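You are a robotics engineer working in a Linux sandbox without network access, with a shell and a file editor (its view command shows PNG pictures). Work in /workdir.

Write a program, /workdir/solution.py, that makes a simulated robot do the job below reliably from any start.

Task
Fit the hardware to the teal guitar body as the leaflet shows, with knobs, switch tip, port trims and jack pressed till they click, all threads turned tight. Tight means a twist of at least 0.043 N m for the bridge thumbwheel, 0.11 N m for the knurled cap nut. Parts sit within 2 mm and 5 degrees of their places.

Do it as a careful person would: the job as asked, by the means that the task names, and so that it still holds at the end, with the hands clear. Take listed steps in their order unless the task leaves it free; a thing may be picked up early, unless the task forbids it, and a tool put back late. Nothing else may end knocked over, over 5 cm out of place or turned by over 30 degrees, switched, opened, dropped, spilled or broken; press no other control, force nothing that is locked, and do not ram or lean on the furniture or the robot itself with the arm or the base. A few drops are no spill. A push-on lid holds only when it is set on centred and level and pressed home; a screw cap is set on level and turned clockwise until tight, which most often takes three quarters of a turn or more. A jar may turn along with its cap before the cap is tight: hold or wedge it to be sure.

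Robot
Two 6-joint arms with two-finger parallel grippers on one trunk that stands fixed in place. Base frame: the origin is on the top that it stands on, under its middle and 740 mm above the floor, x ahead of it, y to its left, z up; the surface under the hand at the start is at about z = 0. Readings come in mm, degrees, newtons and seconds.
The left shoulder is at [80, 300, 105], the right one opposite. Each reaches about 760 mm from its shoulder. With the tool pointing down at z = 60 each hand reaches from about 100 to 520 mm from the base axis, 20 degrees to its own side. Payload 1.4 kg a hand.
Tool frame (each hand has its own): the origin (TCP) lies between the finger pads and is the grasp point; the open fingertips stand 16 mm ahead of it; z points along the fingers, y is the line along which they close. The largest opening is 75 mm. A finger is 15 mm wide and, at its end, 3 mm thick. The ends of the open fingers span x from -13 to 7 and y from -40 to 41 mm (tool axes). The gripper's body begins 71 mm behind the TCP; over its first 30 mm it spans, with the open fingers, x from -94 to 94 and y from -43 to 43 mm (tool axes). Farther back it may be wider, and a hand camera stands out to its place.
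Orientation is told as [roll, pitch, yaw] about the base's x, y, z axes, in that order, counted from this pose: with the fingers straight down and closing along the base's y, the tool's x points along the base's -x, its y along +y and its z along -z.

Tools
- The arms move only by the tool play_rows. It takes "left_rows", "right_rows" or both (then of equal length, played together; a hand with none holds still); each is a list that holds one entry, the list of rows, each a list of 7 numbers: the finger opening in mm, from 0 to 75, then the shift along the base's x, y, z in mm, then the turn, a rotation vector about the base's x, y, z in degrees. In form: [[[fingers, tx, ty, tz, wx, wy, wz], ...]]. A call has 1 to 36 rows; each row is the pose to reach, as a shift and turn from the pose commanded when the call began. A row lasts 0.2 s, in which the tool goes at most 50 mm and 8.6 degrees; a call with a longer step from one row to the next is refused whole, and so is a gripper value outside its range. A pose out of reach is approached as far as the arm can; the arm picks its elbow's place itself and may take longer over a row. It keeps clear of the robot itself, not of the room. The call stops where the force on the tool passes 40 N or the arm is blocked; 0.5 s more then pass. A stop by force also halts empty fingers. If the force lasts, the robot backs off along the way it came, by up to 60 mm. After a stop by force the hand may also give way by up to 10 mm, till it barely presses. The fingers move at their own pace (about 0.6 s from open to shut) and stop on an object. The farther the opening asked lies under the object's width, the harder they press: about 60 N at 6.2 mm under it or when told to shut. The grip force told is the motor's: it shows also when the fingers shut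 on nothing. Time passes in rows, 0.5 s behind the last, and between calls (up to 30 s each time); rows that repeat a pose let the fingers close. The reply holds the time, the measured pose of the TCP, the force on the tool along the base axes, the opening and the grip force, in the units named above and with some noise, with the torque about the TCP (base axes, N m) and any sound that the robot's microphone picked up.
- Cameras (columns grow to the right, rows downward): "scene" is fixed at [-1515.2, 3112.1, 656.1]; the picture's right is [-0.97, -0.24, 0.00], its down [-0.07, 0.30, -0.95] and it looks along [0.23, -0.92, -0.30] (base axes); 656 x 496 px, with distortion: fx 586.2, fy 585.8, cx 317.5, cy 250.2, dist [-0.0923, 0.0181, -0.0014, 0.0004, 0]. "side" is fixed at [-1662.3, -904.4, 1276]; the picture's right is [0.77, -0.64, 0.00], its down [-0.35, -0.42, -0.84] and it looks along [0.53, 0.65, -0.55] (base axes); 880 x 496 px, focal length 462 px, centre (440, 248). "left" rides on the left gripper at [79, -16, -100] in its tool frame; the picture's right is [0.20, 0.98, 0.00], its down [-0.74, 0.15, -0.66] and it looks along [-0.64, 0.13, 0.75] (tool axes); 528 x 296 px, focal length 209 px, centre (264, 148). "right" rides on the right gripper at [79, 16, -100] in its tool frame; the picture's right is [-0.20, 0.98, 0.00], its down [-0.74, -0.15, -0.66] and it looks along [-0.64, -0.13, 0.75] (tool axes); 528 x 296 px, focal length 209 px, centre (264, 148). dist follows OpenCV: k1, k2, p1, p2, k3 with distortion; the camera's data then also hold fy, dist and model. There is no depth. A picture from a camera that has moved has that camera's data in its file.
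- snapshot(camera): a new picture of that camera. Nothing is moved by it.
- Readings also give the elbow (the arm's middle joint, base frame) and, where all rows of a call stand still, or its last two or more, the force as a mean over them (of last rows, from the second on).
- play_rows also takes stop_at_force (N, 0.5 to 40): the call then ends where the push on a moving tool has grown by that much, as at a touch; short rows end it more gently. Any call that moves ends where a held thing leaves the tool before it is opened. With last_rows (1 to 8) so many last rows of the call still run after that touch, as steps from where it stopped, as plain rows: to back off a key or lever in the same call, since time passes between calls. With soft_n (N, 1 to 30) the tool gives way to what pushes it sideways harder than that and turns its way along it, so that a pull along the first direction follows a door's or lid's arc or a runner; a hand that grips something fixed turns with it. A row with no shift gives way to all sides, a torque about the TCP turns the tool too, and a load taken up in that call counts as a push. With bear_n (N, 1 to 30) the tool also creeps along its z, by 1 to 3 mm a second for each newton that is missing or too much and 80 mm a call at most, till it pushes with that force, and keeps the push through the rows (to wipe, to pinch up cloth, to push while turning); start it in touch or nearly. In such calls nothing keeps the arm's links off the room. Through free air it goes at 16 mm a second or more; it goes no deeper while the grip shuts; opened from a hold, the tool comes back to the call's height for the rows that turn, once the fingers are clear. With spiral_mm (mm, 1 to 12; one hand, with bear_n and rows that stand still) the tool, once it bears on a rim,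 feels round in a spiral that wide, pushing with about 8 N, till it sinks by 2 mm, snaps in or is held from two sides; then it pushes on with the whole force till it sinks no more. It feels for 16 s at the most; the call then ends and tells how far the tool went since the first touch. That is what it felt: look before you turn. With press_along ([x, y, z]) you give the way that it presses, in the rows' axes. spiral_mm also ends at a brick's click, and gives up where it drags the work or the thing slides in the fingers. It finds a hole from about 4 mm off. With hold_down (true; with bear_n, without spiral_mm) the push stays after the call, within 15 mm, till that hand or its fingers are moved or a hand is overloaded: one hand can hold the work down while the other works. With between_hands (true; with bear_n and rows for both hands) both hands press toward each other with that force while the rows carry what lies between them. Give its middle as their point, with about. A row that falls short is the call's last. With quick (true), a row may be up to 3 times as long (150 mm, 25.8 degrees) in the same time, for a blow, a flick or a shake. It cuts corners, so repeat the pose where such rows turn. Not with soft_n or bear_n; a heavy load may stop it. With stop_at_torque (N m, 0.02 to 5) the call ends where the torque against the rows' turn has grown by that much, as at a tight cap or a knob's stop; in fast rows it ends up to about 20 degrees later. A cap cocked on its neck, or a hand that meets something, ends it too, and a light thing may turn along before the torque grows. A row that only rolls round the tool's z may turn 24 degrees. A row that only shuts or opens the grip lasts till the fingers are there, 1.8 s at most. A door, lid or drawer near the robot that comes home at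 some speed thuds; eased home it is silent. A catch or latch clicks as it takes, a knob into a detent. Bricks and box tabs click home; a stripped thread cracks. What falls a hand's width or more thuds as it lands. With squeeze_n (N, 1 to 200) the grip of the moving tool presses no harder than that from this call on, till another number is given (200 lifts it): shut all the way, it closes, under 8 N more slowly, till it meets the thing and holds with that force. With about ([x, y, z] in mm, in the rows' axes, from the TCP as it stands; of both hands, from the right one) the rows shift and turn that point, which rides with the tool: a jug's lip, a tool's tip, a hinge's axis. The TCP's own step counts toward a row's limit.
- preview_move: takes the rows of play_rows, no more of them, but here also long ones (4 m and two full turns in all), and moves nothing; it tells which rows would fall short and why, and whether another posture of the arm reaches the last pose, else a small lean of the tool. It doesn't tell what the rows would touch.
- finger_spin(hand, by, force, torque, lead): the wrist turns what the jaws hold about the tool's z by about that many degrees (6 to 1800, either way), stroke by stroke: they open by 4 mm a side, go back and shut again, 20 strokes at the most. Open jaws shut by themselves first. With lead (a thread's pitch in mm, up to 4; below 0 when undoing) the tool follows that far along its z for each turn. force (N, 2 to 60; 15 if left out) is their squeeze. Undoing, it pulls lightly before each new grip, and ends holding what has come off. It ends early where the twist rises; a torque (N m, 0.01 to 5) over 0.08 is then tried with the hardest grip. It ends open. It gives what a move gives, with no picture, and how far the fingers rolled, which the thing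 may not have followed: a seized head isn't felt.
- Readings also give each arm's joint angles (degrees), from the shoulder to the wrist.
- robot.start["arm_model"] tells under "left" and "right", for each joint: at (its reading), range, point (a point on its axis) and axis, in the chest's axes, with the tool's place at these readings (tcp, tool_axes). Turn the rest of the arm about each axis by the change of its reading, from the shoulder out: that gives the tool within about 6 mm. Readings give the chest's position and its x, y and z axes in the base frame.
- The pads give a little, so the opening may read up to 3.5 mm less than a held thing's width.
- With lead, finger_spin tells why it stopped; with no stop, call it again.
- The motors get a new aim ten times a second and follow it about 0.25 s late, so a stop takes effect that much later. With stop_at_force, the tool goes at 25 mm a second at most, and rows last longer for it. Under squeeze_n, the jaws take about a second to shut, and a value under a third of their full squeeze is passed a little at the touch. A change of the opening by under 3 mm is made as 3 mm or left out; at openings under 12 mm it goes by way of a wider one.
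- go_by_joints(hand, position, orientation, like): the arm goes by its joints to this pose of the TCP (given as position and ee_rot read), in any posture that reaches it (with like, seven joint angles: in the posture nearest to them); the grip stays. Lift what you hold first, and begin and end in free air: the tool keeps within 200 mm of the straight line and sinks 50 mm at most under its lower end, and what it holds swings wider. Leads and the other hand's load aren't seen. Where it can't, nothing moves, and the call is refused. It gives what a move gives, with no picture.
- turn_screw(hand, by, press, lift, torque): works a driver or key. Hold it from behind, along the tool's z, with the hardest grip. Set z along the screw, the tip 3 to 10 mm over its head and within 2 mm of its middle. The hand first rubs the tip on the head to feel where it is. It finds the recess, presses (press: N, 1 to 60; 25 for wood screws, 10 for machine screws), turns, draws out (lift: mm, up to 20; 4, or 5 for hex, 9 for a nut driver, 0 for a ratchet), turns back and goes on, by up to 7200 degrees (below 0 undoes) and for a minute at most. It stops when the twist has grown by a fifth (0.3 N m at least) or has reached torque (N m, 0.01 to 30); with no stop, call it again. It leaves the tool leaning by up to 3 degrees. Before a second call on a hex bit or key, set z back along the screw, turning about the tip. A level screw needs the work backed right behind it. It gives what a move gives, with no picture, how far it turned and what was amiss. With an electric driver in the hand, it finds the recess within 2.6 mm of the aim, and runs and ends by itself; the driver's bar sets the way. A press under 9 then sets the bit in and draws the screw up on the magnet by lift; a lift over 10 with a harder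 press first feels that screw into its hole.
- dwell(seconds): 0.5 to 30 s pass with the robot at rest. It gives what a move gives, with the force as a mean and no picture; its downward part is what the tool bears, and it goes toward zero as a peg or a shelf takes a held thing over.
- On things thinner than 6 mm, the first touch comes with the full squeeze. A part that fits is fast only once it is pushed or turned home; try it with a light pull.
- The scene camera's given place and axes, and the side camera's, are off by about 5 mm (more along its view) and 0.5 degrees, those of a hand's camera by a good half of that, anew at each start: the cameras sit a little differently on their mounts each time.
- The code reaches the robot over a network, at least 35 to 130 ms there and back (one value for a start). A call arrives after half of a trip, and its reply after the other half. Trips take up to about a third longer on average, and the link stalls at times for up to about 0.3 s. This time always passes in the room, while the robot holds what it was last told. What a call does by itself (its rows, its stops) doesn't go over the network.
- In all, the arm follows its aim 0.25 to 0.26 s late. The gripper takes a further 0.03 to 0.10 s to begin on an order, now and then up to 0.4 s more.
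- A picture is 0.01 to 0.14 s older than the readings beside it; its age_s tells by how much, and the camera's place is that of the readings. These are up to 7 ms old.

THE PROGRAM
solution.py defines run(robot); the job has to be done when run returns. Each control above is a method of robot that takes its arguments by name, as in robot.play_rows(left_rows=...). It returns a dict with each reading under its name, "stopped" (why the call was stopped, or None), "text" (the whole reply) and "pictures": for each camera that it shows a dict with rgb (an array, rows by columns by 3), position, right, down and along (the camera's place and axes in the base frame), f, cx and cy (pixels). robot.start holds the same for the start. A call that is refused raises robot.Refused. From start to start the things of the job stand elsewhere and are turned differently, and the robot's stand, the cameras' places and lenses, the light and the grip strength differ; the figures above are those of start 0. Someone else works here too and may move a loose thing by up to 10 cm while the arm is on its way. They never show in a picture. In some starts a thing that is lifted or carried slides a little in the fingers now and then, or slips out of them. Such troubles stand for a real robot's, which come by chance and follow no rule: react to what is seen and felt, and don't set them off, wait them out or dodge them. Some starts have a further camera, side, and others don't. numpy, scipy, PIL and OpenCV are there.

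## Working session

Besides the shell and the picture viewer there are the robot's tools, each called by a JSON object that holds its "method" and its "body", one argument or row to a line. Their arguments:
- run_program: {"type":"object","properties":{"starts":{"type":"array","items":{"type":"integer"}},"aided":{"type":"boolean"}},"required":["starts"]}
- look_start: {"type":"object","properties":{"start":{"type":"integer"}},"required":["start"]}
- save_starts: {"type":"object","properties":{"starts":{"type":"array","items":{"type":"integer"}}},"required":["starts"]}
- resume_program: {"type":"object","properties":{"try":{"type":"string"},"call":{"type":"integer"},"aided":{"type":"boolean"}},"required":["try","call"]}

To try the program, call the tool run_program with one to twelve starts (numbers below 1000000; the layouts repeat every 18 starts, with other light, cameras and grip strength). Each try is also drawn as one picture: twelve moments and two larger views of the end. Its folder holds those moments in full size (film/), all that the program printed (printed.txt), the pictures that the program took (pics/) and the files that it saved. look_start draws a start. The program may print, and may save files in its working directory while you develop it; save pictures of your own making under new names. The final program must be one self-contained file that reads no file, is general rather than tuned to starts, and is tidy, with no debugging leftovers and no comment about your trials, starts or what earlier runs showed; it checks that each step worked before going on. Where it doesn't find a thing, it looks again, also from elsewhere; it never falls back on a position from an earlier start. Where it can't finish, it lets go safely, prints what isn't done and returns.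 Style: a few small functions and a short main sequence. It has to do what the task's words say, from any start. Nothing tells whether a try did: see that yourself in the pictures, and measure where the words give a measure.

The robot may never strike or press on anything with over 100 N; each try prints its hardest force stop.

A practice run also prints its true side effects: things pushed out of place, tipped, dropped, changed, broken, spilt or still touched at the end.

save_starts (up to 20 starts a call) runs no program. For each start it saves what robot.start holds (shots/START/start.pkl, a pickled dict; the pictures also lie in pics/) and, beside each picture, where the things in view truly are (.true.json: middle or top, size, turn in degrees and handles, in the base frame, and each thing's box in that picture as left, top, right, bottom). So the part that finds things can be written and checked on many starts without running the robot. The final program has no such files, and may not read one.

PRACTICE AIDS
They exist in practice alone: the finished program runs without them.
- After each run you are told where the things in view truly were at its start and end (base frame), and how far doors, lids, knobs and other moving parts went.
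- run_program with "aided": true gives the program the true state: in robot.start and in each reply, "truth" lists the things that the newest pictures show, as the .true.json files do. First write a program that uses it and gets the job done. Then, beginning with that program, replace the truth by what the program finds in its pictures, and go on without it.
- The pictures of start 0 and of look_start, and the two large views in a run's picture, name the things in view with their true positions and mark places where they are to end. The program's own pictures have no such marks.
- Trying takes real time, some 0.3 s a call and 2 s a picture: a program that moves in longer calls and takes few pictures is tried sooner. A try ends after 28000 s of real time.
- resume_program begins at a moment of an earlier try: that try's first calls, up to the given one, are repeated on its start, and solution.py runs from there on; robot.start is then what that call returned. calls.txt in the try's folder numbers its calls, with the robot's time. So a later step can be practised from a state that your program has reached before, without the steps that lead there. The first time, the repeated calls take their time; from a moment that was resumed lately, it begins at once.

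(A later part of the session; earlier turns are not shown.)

```bash
cd /workdir; cat src/p5_scene.py
```

```text
# ------------------------------------------------------------------------------------ the bench

CORNER, EXTENT = np.array([-300, -1150]), np.array([1250, 2300])
FREE_RADIUS = 440
SURE = 0.7   # the share of its edges that proves a thing
FIXTURES = [drum(0, 0, 55, [0, 60], None), drum(0, 0, 32, [0, 800], None),
            *[piece for y in (300, -300) for piece in (block(60, y, 40, 105, 5, [0, 25], None),
                                                       drum(60, y, 55, [0, 165], None))]]


def cells(size):
    """The middles of the bench's cells of this size, as rows along x."""
    return (CORNER + size * (grid(*map(np.arange, EXTENT // size)) + 0.5)).reshape(*EXTENT // size, 2)


def disc(radius):
    return cv2.getStructuringElement(cv2.MORPH_ELLIPSE, (2 * radius + 1,) * 2)


class Terrain:
    """The heights of everything on the bench, with three widths of margin around it."""
    NARROW, WIDE, VERY_WIDE = range(3)

    def __init__(self, walls, solids):
        heights = np.kron(walls, np.ones((5, 5), np.float32))
        for points in sorted(solids, key=lambda points: points[:, 2].max()):
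            paint(heights, (points[:, 1::-1] - CORNER[::-1]) / 2, float(points[:, 2].max()))
        heights = np.maximum(heights, np.kron(walls, np.ones((5, 5), np.float32)))
        self.maps = [cv2.dilate(heights, disc(radius)) for radius in (1, 4, 20)]

    def clearance(self, points, margin):
        """How high the lowest of each set of points is above what lies under it."""
        index = np.clip((points[..., :2] - CORNER) // 2, 0, EXTENT // 2 - 1).astype(int)
        return (points[..., 2] - self.maps[margin][index[..., 0], index[..., 1]]).min(-1)


@dataclass(eq=False)
class Thing:
    """Something on the bench. Things that ride on one another share a place; loose parts have a rest."""
    kind: Kind
    place: Place
    offset: np.ndarray
    rest: Rest = None
    shape: list = None

    @property
    def pose(self):
        return self.place.pose @ self.offset


def model_of(things):
    things = sorted(things, key=lambda thing: thing.kind is BODY or -thing.pose[2, 3] - thing.kind.height)
    return [(thing.shape or thing.kind.shape, thing.pose) for thing in things]


def things_at(rest, level):
    """The thing that rests at a level pose, and what it carries."""
    place = Place(level)
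    riders = [Thing(kind, place, offset, UPRIGHTS[kind]) for kind, offset in PEGS if rest.kind is BOARD]
    return [Thing(rest.kind, place, rest.pose, rest), *riders]


def match_model(view, model, frame, doubt, reach=10):
    """Finds a model near where it is expected, given the doubt about the camera's pose."""
    distance, angle = 3 * doubt
    start = slide(view, model, frame[:3, 3], int(min(reach + view.f * np.radians(angle), 36)))
    lever = distance + np.radians(angle) * norm(frame[:3, 3] - view.camera[:3, 3])
    spread = 10 + lever, 10 + lever, 1 + lever, 0.3 + angle, 0.3 + angle, 3 + angle
    return fit(view, model, frame, spread, (10, 7, 5, 3, 2, 1.5) if angle > 1.5 else (4, 3, 2, 1.5, 1.5), start)


def seek_body(view, model, doubt):
    """Finds the guitar body anywhere in a picture, by what breaks its lacquer; gives its pose and the match."""
    teal = view.teal() & (view.hidden == 0)
    if teal.sum() < 1500:
        return np.eye(4), Match(np.eye(4))
    middle = view.on_level(np.median(np.argwhere(teal), 0)[::-1], BODY_TOP)
    pixels = view.project(middle + raised_to(grid(*[np.arange(-360, 361, 4)] * 2), 0))
    image = np.where(view.shows(pixels), view.at(teal, pixels) * 2 - 1, 0).astype(np.float32).reshape(181, 181)
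    trials = []
    for yaw in range(0, 360, 6):
        pattern = np.zeros((101, 101), np.float32)
        for shape, T in model[::-1]:
            for piece in shape[::-1]:
                paint(pattern, carry(flat(yaw=yaw) @ T, piece.points)[:, 1::-1] / 4 + 50.5, 0.3 if piece is BODY.shape[-1] else -1)
        _, score, _, at = cv2.minMaxLoc(cv2.matchTemplate(image, pattern, cv2.TM_CCORR))
        trials.append((score, flat(*middle + (4 * at[1] - 160, 4 * at[0] - 160, 0), yaw)))
    doubt = np.maximum(doubt, (1, 0.6))
    return max(((T, match_model(view, moved(T, model), T, doubt)) for _, T in sorted(trials, key=lambda t: -t[0])[:3]),
               key=lambda found: found[1].support * min(found[1].count, 300))


def blobs(bare, view, known):
    """The outlines of the whole, unexplained patches on the bench top."""
    odd = cv2.morphologyEx((~bare).astype(np.uint8) & ~view.shadow(known, 2), cv2.MORPH_CLOSE, disc(1))
    for outline in cv2.findContours(odd & ~view.hidden, cv2.RETR_EXTERNAL, cv2.CHAIN_APPROX_NONE)[0]:
        pixels = outline[:, 0] + 0.5
        if cv2.contourArea(outline) > 25 and view.shows(pixels[:, None] + grid((-1, 1), (-1, 1)), 1).all():
            yield hull_of((pixels[:, None] + grid((-0.2, 0.2), (-0.2, 0.2))).reshape(-1, 2))


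def middle_of(hull):
    moments = cv2.moments(hull)
    return np.array([moments['m10'], moments['m01']]) / moments['m00']


def cover_with(view, hull, rest):
    """Lays a resting thing over a patch in all its turns; gives the overlaps and level poses, best first."""
    points = np.vstack([carry(thing.offset, thing.kind.points) for thing in things_at(rest, np.eye(4))])
    z, area, trials = points[:, 2].max() / 2, cv2.contourArea(hull), []
    middle = view.on_level(middle_of(hull), z)
    for yaw in np.arange(0, 360 / rest.turns, 5) if rest.turns < ROUND else [0]:
        level = flat(*middle[:2], 0, yaw)
        for _ in range(2):
            outline = hull_of(view.project(carry(level, points)))
            if not 0.4 < cv2.contourArea(outline) / area < 2.5:
                break
            level = pose(middle - view.on_level(middle_of(outline), z)) @ level
        else:
            common = cv2.intersectConvexConvex(outline, hull)[0]
            trials.append((common / (area + cv2.contourArea(outline) - common), level))
    return sorted(trials, key=lambda trial: -trial[0])


def identify(view, hull, rests):
    """The things that a patch shows, or none."""
    best, found = 0.3, []
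    if norm(view.on_level(middle_of(hull), 10) - view.camera[:3, 3]) > 520:
        return found
    patch = np.zeros_like(view.hidden)
    paint(patch, hull, 1)
    colour, glare = view.colour[patch > 0].mean(0), (view.rgb[patch > 0, 1] > 235).mean()
    for rest in rests:
        likeness = np.exp(-0.5 * norm((colour - COLOURS[rest.kind]) / (0.6, 0.2, 0.22 + glare)) ** 4)
        for overlap, level in cover_with(view, hull, rest)[:1] if likeness > best else []:
            for turn in (0, 180)[:(overlap > 0.5) * (1 + (rest.turns == 1))]:
                things = things_at(rest, level @ flat(yaw=turn))
                model = model_of(things)
                start = slide(view, model, level[:3, 3], 2 + int(np.sqrt(cv2.contourArea(hull)) * (1 - overlap)))
                match = fit(view, model, level, (9, 9, 0.01, 0.01, 0.01, 6), (4, 3, 2, 1.5), start)
                note('cand', rest.kind.name, rest.turns, level[:2, 3], overlap, match.support, match.count, likeness, colour)  # dev
                if likeness * overlap * match.support > best:
                    best, found = likeness * overlap * match.support, things_at(rest, match.move @ things[0].place.pose)
                    found[0].place.merit = best
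    return found


class Scene:
    """What is known of the bench: the things on it, and where its top is bare."""

    def __init__(self, gauges):
        self.gauges, self.things, self.empty_pegs = gauges, [], []
        self.bare = np.zeros(EXTENT // 10, bool)

    def find(self, kind):
        return [thing for thing in self.things if thing.kind is kind]

    def loose(self, kind):
        return [thing for thing in self.find(kind) if thing.rest]

    def remove(self, things):
        self.things = [thing for thing in self.things if thing not in things]

    def take(self, thing):
        """Notes that a thing was picked up."""
        self.remove([thing])
        self.empty_pegs += [peg[1, 3] for _, peg in PEGS if np.array_equal(peg, thing.offset)]

    def lacking(self, kind):
        return len(self.find(kind)) < STOCK.get(kind, sum(rider is kind for rider, _ in PEGS))

    def group(self, place):
        return [thing for thing in self.things if thing.place is place]

    def without(self, view, place):
        """A view that leaves out all but what is at a place."""
        return view.behind(model_of(thing for thing in self.things if thing.place is not place))

    def sight(self, arm, view, place, level, match):
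        """Takes in that a picture shows a place at match.move @ level; a place that has moved is renewed."""
        level = match.move @ level
        sighting = arm.joints, arm.ways, inv(level) @ view.camera, arm.gauge.weight(match)
        surprise = arm.gauge.surprise((place, *sighting))
        note('sight', self.group(place)[-1].kind.name, match.support, match.count, surprise, step_to(place.pose, level))  # dev
        if surprise > 6:
            group, place = self.group(place), Place(flat(*level[:2, 3], place.first[2, 3], yaw_of(level)))
            for thing in group:
                thing.place = place
        arm.gauge.sightings.append((place, *sighting))
        place.merit = max(place.merit, 0.3)
        return place

    def recognise(self, arm, view):
        """Finds the known things in a picture and refines the gauges by them; gives how well each place shows."""
        doubt, seen = arm.gauge.camera_doubt(arm.joints), {}
        for place in dict.fromkeys(thing.place for thing in self.things):
            model, own = model_of(self.group(place)), self.without(view, place)
            farthest, fewest = (650, 150) if model[-1][0] is BODY.shape else (480, 20)
            if norm(place.pose[:3, 3] - view.camera[:3, 3]) < farthest and len(own.edges(model)[0]) >= fewest:
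                match = match_model(own, model, place.pose, doubt)
                if match.support > 0.45 and match.count >= fewest:
                    seen[self.sight(arm, view, place, place.pose, match)] = match.support
                else:  # dev
                    note('unmatched', self.group(place)[-1].kind.name, match.support, match.count)  # dev
        if not any(body.place in seen for body in self.find(BODY)):
            models = [moved(inv(body.pose), model_of(self.group(body.place))) for body in self.find(BODY)]
            level, match = seek_body(view, models[0] if models else [(BODY.shape, np.eye(4))], doubt)
            if match.support > 0.55 and match.count > 220:
                self.things += [] if models else [Thing(BODY, Place(level), np.eye(4))]
                seen[self.sight(arm, view, self.find(BODY)[0].place, level, match)] = match.support
        adjust(self.gauges)
        view.camera = arm.camera
        return seen

    def forget(self, view, bare, seen):
        """Doubts, and in the end forgets, the things in whose place a picture shows the bare bench."""
        for thing in [thing for thing in self.things if thing.rest and thing.place not in seen]:
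            covered = view.shadow(model_of([thing]), 0) > 0
            if covered.sum() > 60 and view.shows(view.project(carry(thing.pose, thing.kind.points))).all():
                thing.place.merit *= 0.25 if bare[covered].mean() > 0.8 else 1
                if bare[covered].mean() > 0.8: note('gone', thing.kind.name, thing.pose[:2, 3], thing.place.merit)  # dev
        self.remove([thing for thing in self.things if thing.place.merit < 0.07])

    def admit(self, arm, view, things, seen):
        """Takes in newly identified things, unless something surer is known to lie there."""
        place = things[0].place
        match = match_model(view, model_of(things), place.pose, arm.gauge.camera_doubt(arm.joints), 1)
        rivals = [thing for thing in self.things if thing.rest and seen.get(thing.place, 0) < SURE
                  and norm(thing.place.pose[:2, 3] - place.pose[:2, 3]) < 30]
        if any(seen.get(rival.place, 0) > match.support - 0.07 for rival in rivals):
            return
        for rival in rivals:
            rival.place.merit *= 0.9
        if match.support > 0.4 and all(rival.place.merit < place.merit for rival in rivals):
            note('new', things[0].kind.name, place.pose[:2, 3], yaw_of(place.pose), place.merit)  # dev
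            self.remove(rivals)
            self.things += things[:1] + [rider for rider in things[1:] if rider.offset[1, 3] not in self.empty_pegs]
            seen[self.sight(arm, view, place, place.pose, match)] = match.support

    def discover(self, arm, view, seen):
        """Takes in what is gone from a picture, what is new in it, and where the bench is bare."""
        if arm.gauge.camera_doubt(arm.joints)[1] > 0.7:
            return
        bare, points = view.bare(), raised_to(cells(10), 0)
        self.forget(view, bare, seen)
        known = model_of(thing for thing in self.things if seen.get(thing.place, 0) >= SURE or not thing.rest)
        rests = [rest for rest in RESTS if rest.kind in STOCK or self.find(BOARD) and self.lacking(rest.kind)]
        for hull in blobs(bare, view, known):
            self.bare &= norm(points - view.on_level(middle_of(hull), 0)) >= 16 * (cv2.contourArea(hull) > 60)
            if things := identify(view, hull, rests):
                self.admit(arm, view, things, seen)
        adjust(self.gauges, 1)
        pixels, depths = view.project(points), view.depth(points)
        bare = cv2.erode(bare | view.shadow([(FIXTURES, np.eye(4)), *model_of(self.things)], 3), disc(1))
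        self.bare |= view.shows(pixels) & (view.at(bare, pixels) > 0) & (depths > 50) & (depths < 650)

    def islands(self):
        """The patches that were never seen bare, short of those too large for a part."""
        _, labels, sizes, _ = cv2.connectedComponentsWithStats(cv2.morphologyEx(
            (~self.bare).astype(np.uint8), cv2.MORPH_OPEN, np.ones((2, 2))), connectivity=4)
        return [cells(10)[labels == k] for k in range(1, len(sizes)) if max(sizes[k, 2:4]) < 34]

    def terrain(self, others=()):
        """Where the top was never seen bare, beyond the arms' free ground, something tall is assumed."""
        near = np.min([norm(cells(10) - shoulder[:2, 3]) for shoulder in SHOULDERS.values()], 0) < FREE_RADIUS
        unknown = cv2.medianBlur((~self.bare & ~near).astype(np.uint8), 5)
        walls = unknown * np.minimum(90 + 20 * cv2.distanceTransform(unknown, cv2.DIST_L2, 3), 300)
        solids = [carry(T, piece.points) for shape, T in [(FIXTURES, np.eye(4)), *model_of(self.things)]
                  for piece in shape if piece.solid]
        return Terrain(walls, [*solids, *others])
```

```bash
cd /workdir; cat src/p6_arm.py src/p7_cell.py
```

```text
# ------------------------------------------------------------------------------------ the arms

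SOFTNESS = np.array([0.13, 0.13, 0.13, 3.3, 3.3, 3.3])   # degrees that each joint yields to 1 N m
UNREAD_FLEX = 0.15                                       # mm that the tool seems to sink under 1 N
LIFTS = np.outer((0, 5, 10, 16, 24, 35, 50), (0, -1, 0, 0, 0, 0))
SWERVES = np.random.default_rng(0).normal((0, -20, 0, 0, 0, 0), (20, 20, 25, 25, 20, 30), (200, 6))
DETOURS = [*LIFTS, *sorted(SWERVES, key=norm)]           # how far the joints leave the straight way at its middle


def read_pose(reply, name):
    T = flat(*reply[name + '_position'])
    T[:3, :3] = Rotation.from_euler('xyz', reply[name + '_ee_rot'], degrees=True).as_matrix()
    return T @ DOWN


def camera_pose(picture):
    T = flat(*picture['position'])
    T[:3, :3] = Rotation.from_matrix(np.array([picture[axis] for axis in ('right', 'down', 'along')]).T).as_matrix()
    return T


@dataclass
class Load:
    """A part taken up from a rest; hold is its pose in the tool's frame, felt tells if a touch has confirmed that."""
    rest: Rest
    hold: np.ndarray
    width: float
    felt: bool = False

    @property
    def kind(self):
        return self.rest.kind


class Arm:
    """One arm. All poses that it takes and gives are true ones, as far as the gauge and the last look tell."""

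    def __init__(self, robot, name):
        self.robot, self.name, self.side = robot, name, 1 if name == 'left' else -1
        mount = inv(read_pose(robot.start, name)) @ camera_pose(robot.start['pictures'][name])
        self.gauge = Gauge(SHOULDERS[name], mount)
        self.joints, self.ways, self.correction = np.zeros(6), np.zeros(6), np.eye(4)
        self.opening, self.load, self.clicks, self.cast = 75, None, 0, np.array([4.75, 0, 0])
        self.last_goal, self.shunned = np.zeros(6), []
        self.take(robot.start)

    def take(self, reply):
        self.reading, self.gap = read_pose(reply, self.name), reply[self.name + '_finger_gap']
        self.force, self.moment = np.array(reply[self.name + '_ft_force']), np.array(reply[self.name + '_moment'])
        self.clicks += any(sound in str(reply.get('heard')) for sound in ('snap', 'click'))
        self.went_by(solve_joints(inv(self.gauge.shoulder) @ self.reading))

    def went_by(self, joints):
        """Follows which side of its play each joint is on."""
        self.ways, self.joints = np.clip(self.ways + (joints - self.joints) / 0.12, -1, 1), joints

    @property
    def tool(self):
        return self.correction @ self.gauge.frames(self.joints, self.ways)[-1, 0]

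    @property
    def camera(self):
        return self.tool @ self.gauge.mount

    @property
    def part(self):
        return self.tool @ self.load.hold

    def view(self):
        """A new picture, with the hand itself left out."""
        view = View(self.robot.snapshot(camera=self.name)['pictures'][self.name], self.camera)
        if len(self.gauge.finger_sightings) < 8 and not self.load:
            self.see_fingers(view)
        view = view.behind([(hand_shape(self.gap), self.tool)], 2 if self.gauge.finger_sightings else 8)
        self.cast = view.balance(self.cast)
        return view

    def see_fingers(self, view):
        """Learns how the camera sits on the hand."""
        model = [(hand_shape(self.gap), self.tool)]
        match = fit(view, model, view.camera, (3, 3, 5, 0.3, 0.3, 0.3), (9, 6, 4, 3, 2, 1.5))
        note('fingers', match.support, match.count, twist(inv(view.camera) @ match.move @ view.camera))  # dev
        if match.support > 0.5:
            self.gauge.finger_sightings.append((inv(match.move @ self.tool) @ view.camera, self.gauge.weight(match)))
            adjust([self.gauge], 3)
            view.camera = self.camera

    def play(self, steps, **options):
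        """Plays shifts and turns from where the tool is; gives the reply."""
        rows = [[float(self.opening), *map(float, step)] for step in steps]
        try:
            reply = self.robot.play_rows(**{self.name + '_rows': [rows]}, **options)
        except self.robot.Refused as refusal:
            raise Trouble(f'a move was refused: {refusal}') from refusal
        self.take(reply)
        return reply

    def steps_by(self, path):
        return [step_to(self.reading, T) for T in self.gauge.shoulder @ chain(path)[-1]]

    def joints_for(self, tools):
        """The readings at which the tool will have these poses when it comes straight from here."""
        tools = inv(self.correction) @ tools
        ways = np.clip(self.ways + (self.gauge.joints_for(tools, self.ways) - self.joints) / 0.12, -1, 1)
        return self.gauge.joints_for(tools, ways)

    def reach(self, tool, pace=12, **options):
        """Goes straight to a pose, by pace mm a row; gives the reply."""
        joints = self.joints_for(tool)
        if self.gauge.room(joints)[0] < 0:
            raise Trouble('a pose is out of reach')
        step = self.steps_by(joints)[0]
        count = int(min(max(norm(step[:3]) / pace, norm(step[3:]) / 5), 34)) + 1
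        return self.play([step * min(k / count, 1) for k in range(1, count + 2)], **options)

    def rise(self, height):
        """Moves the command straight up or down, also while the tool presses on something."""
        self.check(self.reach(flat(z=height) @ self.tool, 6))

    def push(self, distance, lag=0, give=3.3):
        """Lowers the tool by distance, or until its lag behind the command has grown to give; gives the lag."""
        end = self.tool[2, 3] - distance
        while (left := self.tool[2, 3] - end) > 0.5 and lag < give - 0.7:
            step = max(min(left + 0.4, give - lag), 1.5)
            lag += step - self.tool[2, 3]
            self.rise(-step)
            lag = max(lag + self.tool[2, 3], -1)
            note('push', step, 'left', self.tool[2, 3] - end, 'lag', lag, self.force)  # dev
        return lag

    def strained(self, tool, point, force):
        """The command under which the tool, held up in a pose, presses straight down at a point with a force."""
        joints = self.gauge.joints_for(inv(self.correction) @ tool, self.ways)[0]
        frames = self.gauge.frames(joints)[:6, 0]
        axes = np.einsum('jab,jb->ja', frames[:, :3, :3], AXES)
        joints = joints + SOFTNESS * (np.cross(point - frames[:, :3, 3], (0, 0, -force / 1000)) * axes).sum(1)
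        return self.gauge.shoulder @ chain(joints)[-1][0]

    def press(self, point, most):
        """Presses down at a point, harder where nothing gives, up to a force or a click; then eases off."""
        start, clicks, force, command = self.tool, self.clicks, 7, self.reading

        def aim(height, push):
            target = self.strained(flat(z=self.tool[2, 3] - start[2, 3] + height) @ start, point, push)
            self.check(self.play([step_to(command, target) * share for share in (0.3, 0.6, 0.9, 1, 1)]))
            return target

        for _ in range(14):
            height = self.tool[2, 3]
            command = aim(-0.7, force)
            stalled = height - self.tool[2, 3] < 1.4
            note('press', force, self.tool[2, 3] - start[2, 3], step_to(start, self.tool)[:2], self.force, self.clicks - clicks)  # dev
            if self.clicks > clicks or self.force[2] > 33 or stalled and force >= most:
                break
            force += 5 * stalled
        aim(1 + UNREAD_FLEX * force, 0)

    def settle(self, tool, tolerance=0.5, tries=5):
        """Goes to a pose and corrects till it is there."""
        for _ in range(tries):
            miss = step_to(self.tool, tool)
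            size = norm(miss * (1, 1, 0.6, 0.8, 0.8, 0.8))
            if size < tolerance:
                break
            self.check(self.reach(stepped(self.tool, miss * (1 if size > 2 else 0.7))))

    def grip(self, opening, **options):
        self.opening = opening
        return self.play([np.zeros(6)], **options)

    def check(self, reply):
        if 'out of reach' in reply['text']:
            self.shunned.append(self.last_goal)
            raise Trouble(f'the {self.name} arm fell short')
        if reply['stopped']:
            raise Trouble(f"the {self.name} arm was stopped: {reply['stopped']}")
        if self.load and self.gap < self.load.width - 4:
            raise Trouble(f'the {self.load.kind.name} slipped out')

    def above(self, joints, height):
        """The posture higher up: straight up where the arm can, else by its shoulder."""
        joints = np.ravel(joints)
        tool = self.gauge.frames(joints)[-1, 0]
        straight = self.gauge.joints_for(flat(z=height) @ tool)[0]
        lift = np.degrees(height / norm(tool[:2, 3] - self.gauge.shoulder[:2, 3]))
        return straight if self.gauge.room(straight) > 2 else joints - (0, lift, 0, 0, 0, 0)

    def clearances(self, terrain, joints, gap, margin=Terrain.NARROW, loaded=True):
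        """How far the fingers with their load, and the rest of the arm, are above the terrain in each posture.

        The third figure is the hand's height above what stands anywhere near it.
        """
        frames = self.gauge.frames(joints)
        fingers, palm = finger_points(gap), carry(frames[-1], palm_points(-16 * self.side))
        if self.load and loaded:
            fingers = np.vstack([fingers, carry(self.load.hold, self.load.kind.points[::3])])
        links = np.concatenate([carry(frames[2], np.linspace(0, (245, 0, 60), 7)), carry(frames[4], [(0, 0, 0)])], 1)
        return (terrain.clearance(carry(frames[-1], fingers), margin),
                np.minimum(terrain.clearance(palm, Terrain.WIDE), terrain.clearance(links, Terrain.VERY_WIDE) - 40),
                terrain.clearance(palm, Terrain.VERY_WIDE))

    def path_to(self, terrain, goal, margin=25):
        """A way by the joints that keeps above the terrain, with no more of a detour than it needs."""
        along, ways = np.linspace(0, 1, 80)[:, None], []
        ends, offsets = np.array([self.joints, goal]), self.gauge.state[0]
        least = np.minimum(np.maximum(LOWEST, LOWEST - offsets).clip((-180, -180, 27, -180, -180, -180)) + 3, ends.min(0))
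        most = np.maximum(np.minimum(HIGHEST, HIGHEST - offsets) - 3, ends.max(0))
        for detour in DETOURS:
            share = along ** 2 * (3 - 2 * along) if detour.any() else along
            path = self.joints + share * (goal - self.joints) + detour * np.minimum(1.2 * np.sin(np.pi * along), 1)
            path = np.clip(path, least, most)
            fingers, palm, aloof = self.clearances(terrain, path, max(self.gap, self.opening), Terrain.WIDE)
            clear, outreach = np.minimum(fingers, palm), chain(path * (0, 1, 1, 1, 1, 1))[4][8:-8, 0, 3]
            needed = np.minimum(margin, np.minimum(clear[0] + 150 * along, clear[-1] + 150 * (1 - along)) - 4)[:, 0]
            lack = np.maximum(needed - clear, 0).sum() + 4 * (aloof[6:-6] < 5).sum()
            if outreach.min() > 40 and clear.min() > min(clear[0] - 4, clear[-1] - 4, 8):
                ways.append((lack + 0.3 * norm(detour), path))
                if lack == 0:
                    break
        if not ways:
            self.shunned.append(goal)
            raise Trouble('no free way was found')
        return min(ways, key=lambda way: way[0])[1]

    def follow(self, path, **options):
        """Moves along rows of joint angles, or till it is stopped; gives the last reply."""
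        tools = chain(path)[-1]
        steps = twist(inv(tools[:-1]) @ tools[1:])
        rows = np.r_[0, np.cumsum(np.maximum(norm(steps[:, :3]) / 36, norm(steps[:, 3:]) / 6.8) + 1e-6)]
        count = int(rows[-1]) + 3
        at = np.interp(np.arange(1, count + 1), [0, 2, count - 2, count], [0, 1, rows[-1] - 1, rows[-1]]
                       if count > 4 else np.array([0, 2, count - 2, count]) * rows[-1] / count)
        path = np.array([np.interp(at, rows, column) for column in path.T]).T
        for part in np.array_split(path, count // 23 + 1):
            steps = self.steps_by(part)
            for joints in part[:-1]:
                self.went_by(joints)
            reply = self.play(steps + steps[-1:], **options)
            if reply['stopped'] or 'out of reach' in reply['text']:
                break
        return reply

    def travel(self, terrain, goal):
        self.correction, self.last_goal = np.eye(4), goal
        self.check(self.follow(self.path_to(terrain, goal)))

    def pass_through(self, tools, **options):
        """Moves through a row of poses near the place last looked at; gives the last reply."""
        return self.follow(np.array([self.joints, *self.gauge.joints_for(inv(self.correction) @ tools, self.ways)]), **options)

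    def lift(self, height):
        self.check(self.reach(self.correction @ self.gauge.frames(self.above(self.joints, height))[-1, 0]))

    def outlines(self):
        """The arm as solids that the other one has to keep off."""
        frames = self.gauge.frames(self.joints)[:, 0]
        box = grid(*[(-45, 45)] * 3)
        return [carry(frames[-1], np.vstack([palm_points(0), finger_points(75)])),
                *[np.vstack([a[:3, 3] + box, b[:3, 3] + box]) for a, b in zip(frames[1:4], frames[2:5])]]


# ------------------------------------------------------------------------------------ looking around

SURVEY_CELLS = raised_to(grid(np.arange(40, 720, 25), np.arange(-1000, 1001, 25)), 10)


def near(T, radius):
    return ramp(norm(SURVEY_CELLS[:, :2] - T[:2, 3]), radius + 25, radius - 25)


def outlooks(arm, count=900):
    """Tool poses from which to look around, how well each shows each cell of the bench, and how fresh it is."""
    random, tools, covers = np.random.default_rng(0), [], []
    view = View(arm.robot.start['pictures'][arm.name], arm.gauge.mount).behind([(hand_shape(12), np.eye(4))], 14)
    while len(tools) < count:
        swing, radius, z, turn, tilt, bank = random.uniform((-70, 200, 120, -100, -35, -25), (100, 520, 260, 100, 30, 25))
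        base = arm.gauge.shoulder @ flat(yaw=swing * arm.side)
        tool = aimed((*carry(base, (radius, 0, 0))[:2], z), swing * arm.side + turn, tilt, bank)
        if room_in(solve_joints(inv(arm.gauge.shoulder) @ tool)) > 8:
            view.camera = tool @ arm.gauge.mount
            rays = SURVEY_CELLS - view.camera[:3, 3]
            shown = view.shows(view.project(SURVEY_CELLS), 22) & (view.depth(SURVEY_CELLS) > 50)
            tools.append(tool)
            covers.append(shown * ramp(norm(rays), 540, 260) * ramp(-rays[:, 2] / norm(rays), 0.3, 0.6))
    return np.array(tools), np.array(covers, np.float32), np.ones(count)


class Cell:
    """Both arms and what they know of the bench. One arm works at a time, the other is parked."""

    def __init__(self, robot):
        self.arms = [Arm(robot, name) for name in SHOULDERS]
        self.scene = Scene([arm.gauge for arm in self.arms])
        self.outlooks = {arm: outlooks(arm) for arm in self.arms}
        self.unseen, self.parked, self.fitted = np.ones(len(SURVEY_CELLS)), set(), {}

    @property
    def body(self):
        return self.scene.find(BODY)[0]

    @property
    def clicks(self):
        return sum(arm.clicks for arm in self.arms)

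    def terrain(self, arm):
        """What an arm has to keep clear of, with the other one where it is parked."""
        return self.scene.terrain([solid for other in self.parked - {arm} for solid in other.outlines()])

    def park(self, arm):
        if arm not in self.parked:
            arm.travel(self.terrain(arm), np.array([100 * arm.side, 0, 90, 70, 0, 0]))
            self.parked.add(arm)

    def travel(self, arm, joints):
        for other in self.arms:
            if other is not arm:
                self.park(other)
        self.parked.discard(arm)
        arm.travel(self.terrain(arm), joints)

    def look(self, arm):
        """Takes a picture and learns all that it shows; gives the view and the places seen."""
        arm.correction = np.eye(4)
        view = arm.view()
        around = view.behind([(arm.load.kind.shape, arm.part)], 5) if arm.load else view
        seen = self.scene.recognise(arm, around)
        self.scene.discover(arm, around, seen)
        view.camera = arm.camera
        note('look', arm.name, arm.joints, arm.gauge.camera_doubt(arm.joints), len(seen))  # dev
        dump(self, arm, view)  # dev
        return view, seen

    def look_out(self, arm, worth, least=0):
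        """Looks from an outlook that is near and worth much, and more than least; gives the view."""
        tools, covers, fresh = self.outlooks[arm]
        joints, worth = arm.gauge.joints_for(tools), worth * fresh
        order = np.argsort(-worth * np.sqrt(arm.gauge.camera_doubt(joints)[1]) / (200 + norm(joints - arm.joints)))[:200]
        clear = np.min(np.add(arm.clearances(self.terrain(arm), joints[order], 75, Terrain.WIDE), [[0], [0], [40]]), 0)
        for best in order[(clear > 55) & (arm.gauge.room(joints[order]) > 3) & (worth[order] > least)][:5]:
            fresh[best] *= 0.2
            try:
                arm.opening = arm.opening if arm.load else 75 if len(arm.gauge.finger_sightings) < 4 else 12
                self.travel(arm, joints[best])
            except Trouble:
                continue
            view, _ = self.look(arm)
            self.unseen *= 1 - 0.95 * covers[best]
            return view
        return None

    def look_at(self, arm, wanted, least=0):
        return self.look_out(arm, self.outlooks[arm][1] @ wanted, least)

    def find_body(self):
        teal = np.zeros(len(SURVEY_CELLS))
        for arm in [self.arms[k // 3 % 2] for k in range(18)]:
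            view = self.look_at(arm, (self.unseen + 0.1) * (SURVEY_CELLS[:, 0] > 150) + 20 * teal)
            if self.scene.find(BODY):
                return arm
            if view:
                pixels = view.project(SURVEY_CELLS)
                teal = np.where(view.shows(pixels), view.at(view.teal(), pixels), teal)
        raise Trouble('the guitar body was not found')

    def sweep(self, arm, wanted, least, done=lambda: False):
        """Looks over those of the wanted cells that were not seen lately."""
        for _ in range(14):
            if done() or not self.look_at(arm, self.unseen * wanted, least):
                break

    def study_islands(self, done, around, radius):
        """Looks at each unexplained patch within a radius so that all of it is in the picture."""
        tried = np.zeros((0, 2))
        while not done() and len(tried) < 16:
            choices = []
            for island in self.scene.islands():
                tries = (norm(tried - island.mean(0)) < 50).sum()
                wanted = (norm(SURVEY_CELLS[:, None, :2] - island).min(1) < 20) & (near(around, radius + 40) > 0)
                for arm in self.arms if tries < 3 and wanted.any() else []:
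                    worth = self.outlooks[arm][1][:, wanted].min(1)
                    urge = worth.max() * min(len(island), 12) * 0.3 ** tries * (1 if arm in self.parked else 2)
                    choices.append((urge, arm, worth, island.mean(0)))
            if not choices:
                break
            _, arm, worth, middle = max(choices, key=lambda choice: choice[0])
            note('island', middle, worth.max())  # dev
            tried = np.vstack([tried, middle])
            self.look_out(arm, worth ** 2)

    def survey(self):
        """Finds the body, gauges each arm by it, and looks the bench over."""
        first = self.find_body()
        self.unseen[:] = 1
        for arm in sorted(self.arms, key=lambda arm: arm is not first):
            for _ in range(10):
                if sum(sighting[0] is self.body.place for sighting in arm.gauge.sightings) < 5:
                    self.look_at(arm, near(self.body.pose, 130))
            self.sweep(arm, near(self.body.pose, 680) * (0.2 + 0.8 * (SURVEY_CELLS[:, 1] * arm.side > 0)), 5)
        self.study_islands(lambda: not any(map(self.scene.lacking, STOCK)), self.body.pose, 900)

    def search(self, kind, around):
        """Looks for a loose thing in ever wider circles around a pose, then at all unexplained patches."""
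        def done():
            return bool(self.scene.loose(kind))

        for radius in (130, 330, 1500):
            self.unseen[:] = 1
            for arm in sorted(self.arms, key=lambda arm: (arm in self.parked, -arm.side * around[1, 3])):
                self.sweep(arm, near(around, radius), 4, done)
            self.study_islands(done, around, radius)
        if not done():
            raise Trouble(f'no {kind.name} was found')
```

```bash
cd /workdir; cat src/p8a_plan.py
```

```text
# ------------------------------------------------------------------------------------ planning

TILTS = (0, 7, 14, 21, 28, 34, 39, 43, 47, 50, 54, -10, -20, -28, -35, -41)
SKEWS = (15, -15, 28, -28, 38, -38, 50, -50, 62, -62)   # closing fingers turn a flat-sided part by this much
NO_WAY = 1e6


def turned(T, turns):
    return np.array([T @ flat(yaw=yaw) for yaw in np.arange(turns) * 360 / turns])


def opened(width, by):
    return np.minimum(width + by, 75)


def holds_of(grips, lying=np.eye(4), skew=0):
    """The ways to hold a resting part: its poses in the tool's frame, its widths there, and their costs."""
    rows = [(inv(aimed(grip.point, grip.heading + skew, tilt) @ flat(-np.clip(tilt / 4, -4, 4.5), 0, -FINGERTIP)) @ lying,
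             grip.width, grip.cost) for grip in grips for tilt in TILTS]
    return [np.array(column) for column in zip(*rows)]


def costs_of(arm, terrain, parts, holds, gaps, headroom=12):
    """How hard it is for an arm to have a part at each of these poses, and above them, in each of these holds."""
    costs = np.full((len(holds), len(parts)), NO_WAY)
    for row, hold, gap in zip(costs, holds, np.broadcast_to(gaps, len(holds))):
        tools = parts @ inv(hold)
        lean = 180 - tilt_of(tools)
        joints, higher = (arm.gauge.joints_for(flat(z=z) @ tools) for z in (0, headroom))
        room = np.minimum(arm.gauge.room(joints), arm.gauge.room(higher))
        index = (room > 1.5) & (lean < 62) & (abs(tools[:, 2, 1]) < 0.2)
        if index.any():
            joints, lean, room = joints[index], lean[index], room[index]
            fingers, palm, aloof = arm.clearances(terrain, joints, gap, loaded=False)
            snug = terrain.clearance(carry(tools[index], finger_points(gap + 6)), Terrain.NARROW) < -1.5
            row[index] = (0.3 * lean + 0.02 * lean ** 2 + 70 * ramp(room, 18, 0) ** 2 + 30 * snug + 40 * ramp(palm, 25, 0)
                          + 45 * ramp(aloof, -10, -50) + NO_WAY * ((fingers < -1.5) | (palm < 3))
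                          + sum(80 * np.exp(-(norm(joints - goal) / 20) ** 2) for goal in arm.shunned))
    return costs.T


def slant_of(arm, parts, holds):
    """How flatly the hand's camera looks at a held part: run over drop."""
    rays = (parts[:, None] @ inv(holds) @ arm.gauge.mount - parts[:, None])[..., :3, 3]
    return norm(rays[..., :2]) / np.maximum(rays[..., 2], 20)


def free_stops(terrain, rest):
    """Poses in which a part could rest on the bench with room for the fingers, in all turns at each spot."""
    spots = raised_to(grid(np.arange(60, 500, 36), np.arange(-720, 721, 36)), 0)
    around = raised_to(grid(*[np.linspace(-1, 1, 7)] * 2), 0)
    around = around[norm(around) < 1.1] * (rest.kind.radius + 14)
    spots = spots[terrain.clearance(spots[:, None] + around, Terrain.WIDE) > -0.5]
    spots = spots[np.random.default_rng(0).permutation(len(spots))[:110]]
    return np.concatenate([turned(flat(*spot), ROUND) @ rest.pose for spot in spots])


@dataclass
class Plan:
    """A move of a thing by an arm: the open tool's pose in the thing's frame, the load, and where that goes."""
    cost: float
    arm: Arm
    thing: Thing
    stance: np.ndarray
    gap: float
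    load: Load
    target: np.ndarray = None
    direct: bool = False

    def to(self, targets, costs, direct):
        return replace(self, cost=self.cost + costs.min(), target=targets[costs.argmin()], direct=direct)


def plans_to_take(arm, terrain, thing, skews=()):
    """For each hold the easiest way to take a thing in it, as yet with nowhere to go."""
    rest, options = thing.rest, []
    sources = turned(thing.pose @ inv(rest.pose), rest.turns) @ rest.pose
    holds, widths, extras = holds_of(rest.grips, rest.pose)
    for skew in (0, *skews):
        loose, gaps = holds_of(rest.grips, rest.pose, skew)[0], opened(widths, 75 if skew else 13)
        costs = costs_of(arm, terrain, sources, loose, gaps) + extras + (80 + 2 * abs(skew) if skew else 0)
        stances = inv(thing.pose) @ sources[costs.argmin(0)] @ inv(loose)
        options.append([Plan(cost, arm, thing, stance, gap, Load(rest, hold, width))
                        for cost, stance, gap, hold, width in zip(costs.min(0), stances, gaps, holds, widths)])
    return [min(plans, key=lambda plan: plan.cost) for plans in zip(*options)]


def plan_move(cell, thing, goal, headroom):
    """The easiest move that takes a part to its goal, or else to a spot from where that is easier."""
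    rest, goals = thing.rest, turned(goal, thing.kind.turns)
    holds, widths, extras = holds_of(rest.grips, rest.pose)
    terrains = {arm: cell.terrain(arm) for arm in cell.arms}
    puts = {arm: 1.5 * costs_of(arm, terrains[arm], goals, holds, opened(widths, 9), headroom)
            + 35 * np.maximum(slant_of(arm, goals, holds) - 0.84, 0) + NO_WAY * (extras >= OFF_CENTRE) for arm in cell.arms}
    plans = [plan.to(goals, costs, True) for arm in cell.arms
             for plan, costs in zip(plans_to_take(arm, terrains[arm], thing), puts[arm].T)]
    if min(plan.cost for plan in plans) > 110:
        stops = free_stops(terrains[cell.arms[0]], rest)

        @cache
        def at_stops(arm, index):
            return costs_of(arm, terrains[arm], stops, holds[[index]], opened(widths[index], 13))[:, 0]

        onward = np.min([at_stops(arm, index) + (extras + puts[arm].min(0))[index]
                         for arm in cell.arms for index in np.argsort(puts[arm].min(0))[:40]], 0)
        onward = np.tile(onward.reshape(-1, rest.turns, ROUND // rest.turns).min(1), rest.turns).ravel()
        onward += 60 + 25 * ramp(stops[:, 0, 3], 150, 60)
        for arm in cell.arms:
            takes = plans_to_take(arm, terrains[arm], thing, SKEWS * (rest.turns == 2))
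            plans += [takes[index].to(stops, at_stops(arm, index) + onward, False)
                      for index in np.argsort([plan.cost for plan in takes])[:40] if takes[index].cost < NO_WAY]
    return min(plans, key=lambda plan: plan.cost)


def plan_aside(cell, arm):
    """A near pose on the bench in which the held part can be put down."""
    terrain = cell.terrain(arm)
    stops = free_stops(terrain, arm.load.rest)
    costs = costs_of(arm, terrain, stops, arm.load.hold[None], opened(arm.load.width, 13))[:, 0]
    return stops[np.argmin(costs + 0.1 * norm(stops[:, :3, 3] - arm.part[:3, 3]))]


STRIDE = 4   # degrees between neighbouring stances


def stances(cell, T, grip, gap):
    """For each arm and tilt: the tool's poses for a grip, clockwise round the upright axis of T, and their costs."""
    holds, _, _ = holds_of([grip])
    parts = turned(T, 360 // STRIDE)[::-1]
    for arm in cell.arms:
        costs = costs_of(arm, cell.terrain(arm), parts, holds, gap)
        yield from ((arm, parts @ inv(hold), column) for hold, column in zip(holds, costs.T))


def plan_tap(cell, top):
    """The arm and the tool's pose with which the shut fingers best press on a point."""
    arm, tools, costs = min(stances(cell, top, Grip((0, 0, 1), 0, 0), 0), key=lambda stance: stance[2].min())
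    if costs.min() >= NO_WAY:
        raise Trouble('there is no room to press')
    return arm, tools[costs.argmin()]


def plan_stroke(cell, thing):
    """The arm and the row of tool poses that make the longest easy stroke on a nut."""
    runs, grip = [], thing.kind.grips[0]
    for arm, tools, costs in stances(cell, thing.pose, grip, opened(grip.width, 9)):
        for first in range(len(costs)):
            index = np.arange(first, first + 200 // STRIDE) % len(costs)
            index = index[:np.argmax(np.r_[costs[index], NO_WAY] > 150)]
            runs.append((np.sum(1 / (1 + costs[index] / 60)), arm, tools[index]))
    _, arm, tools = max(runs, key=lambda run: run[0])
    if len(tools) < 5:
        raise Trouble(f'there is no room to turn the {thing.kind.name}')
    return arm, tools
```

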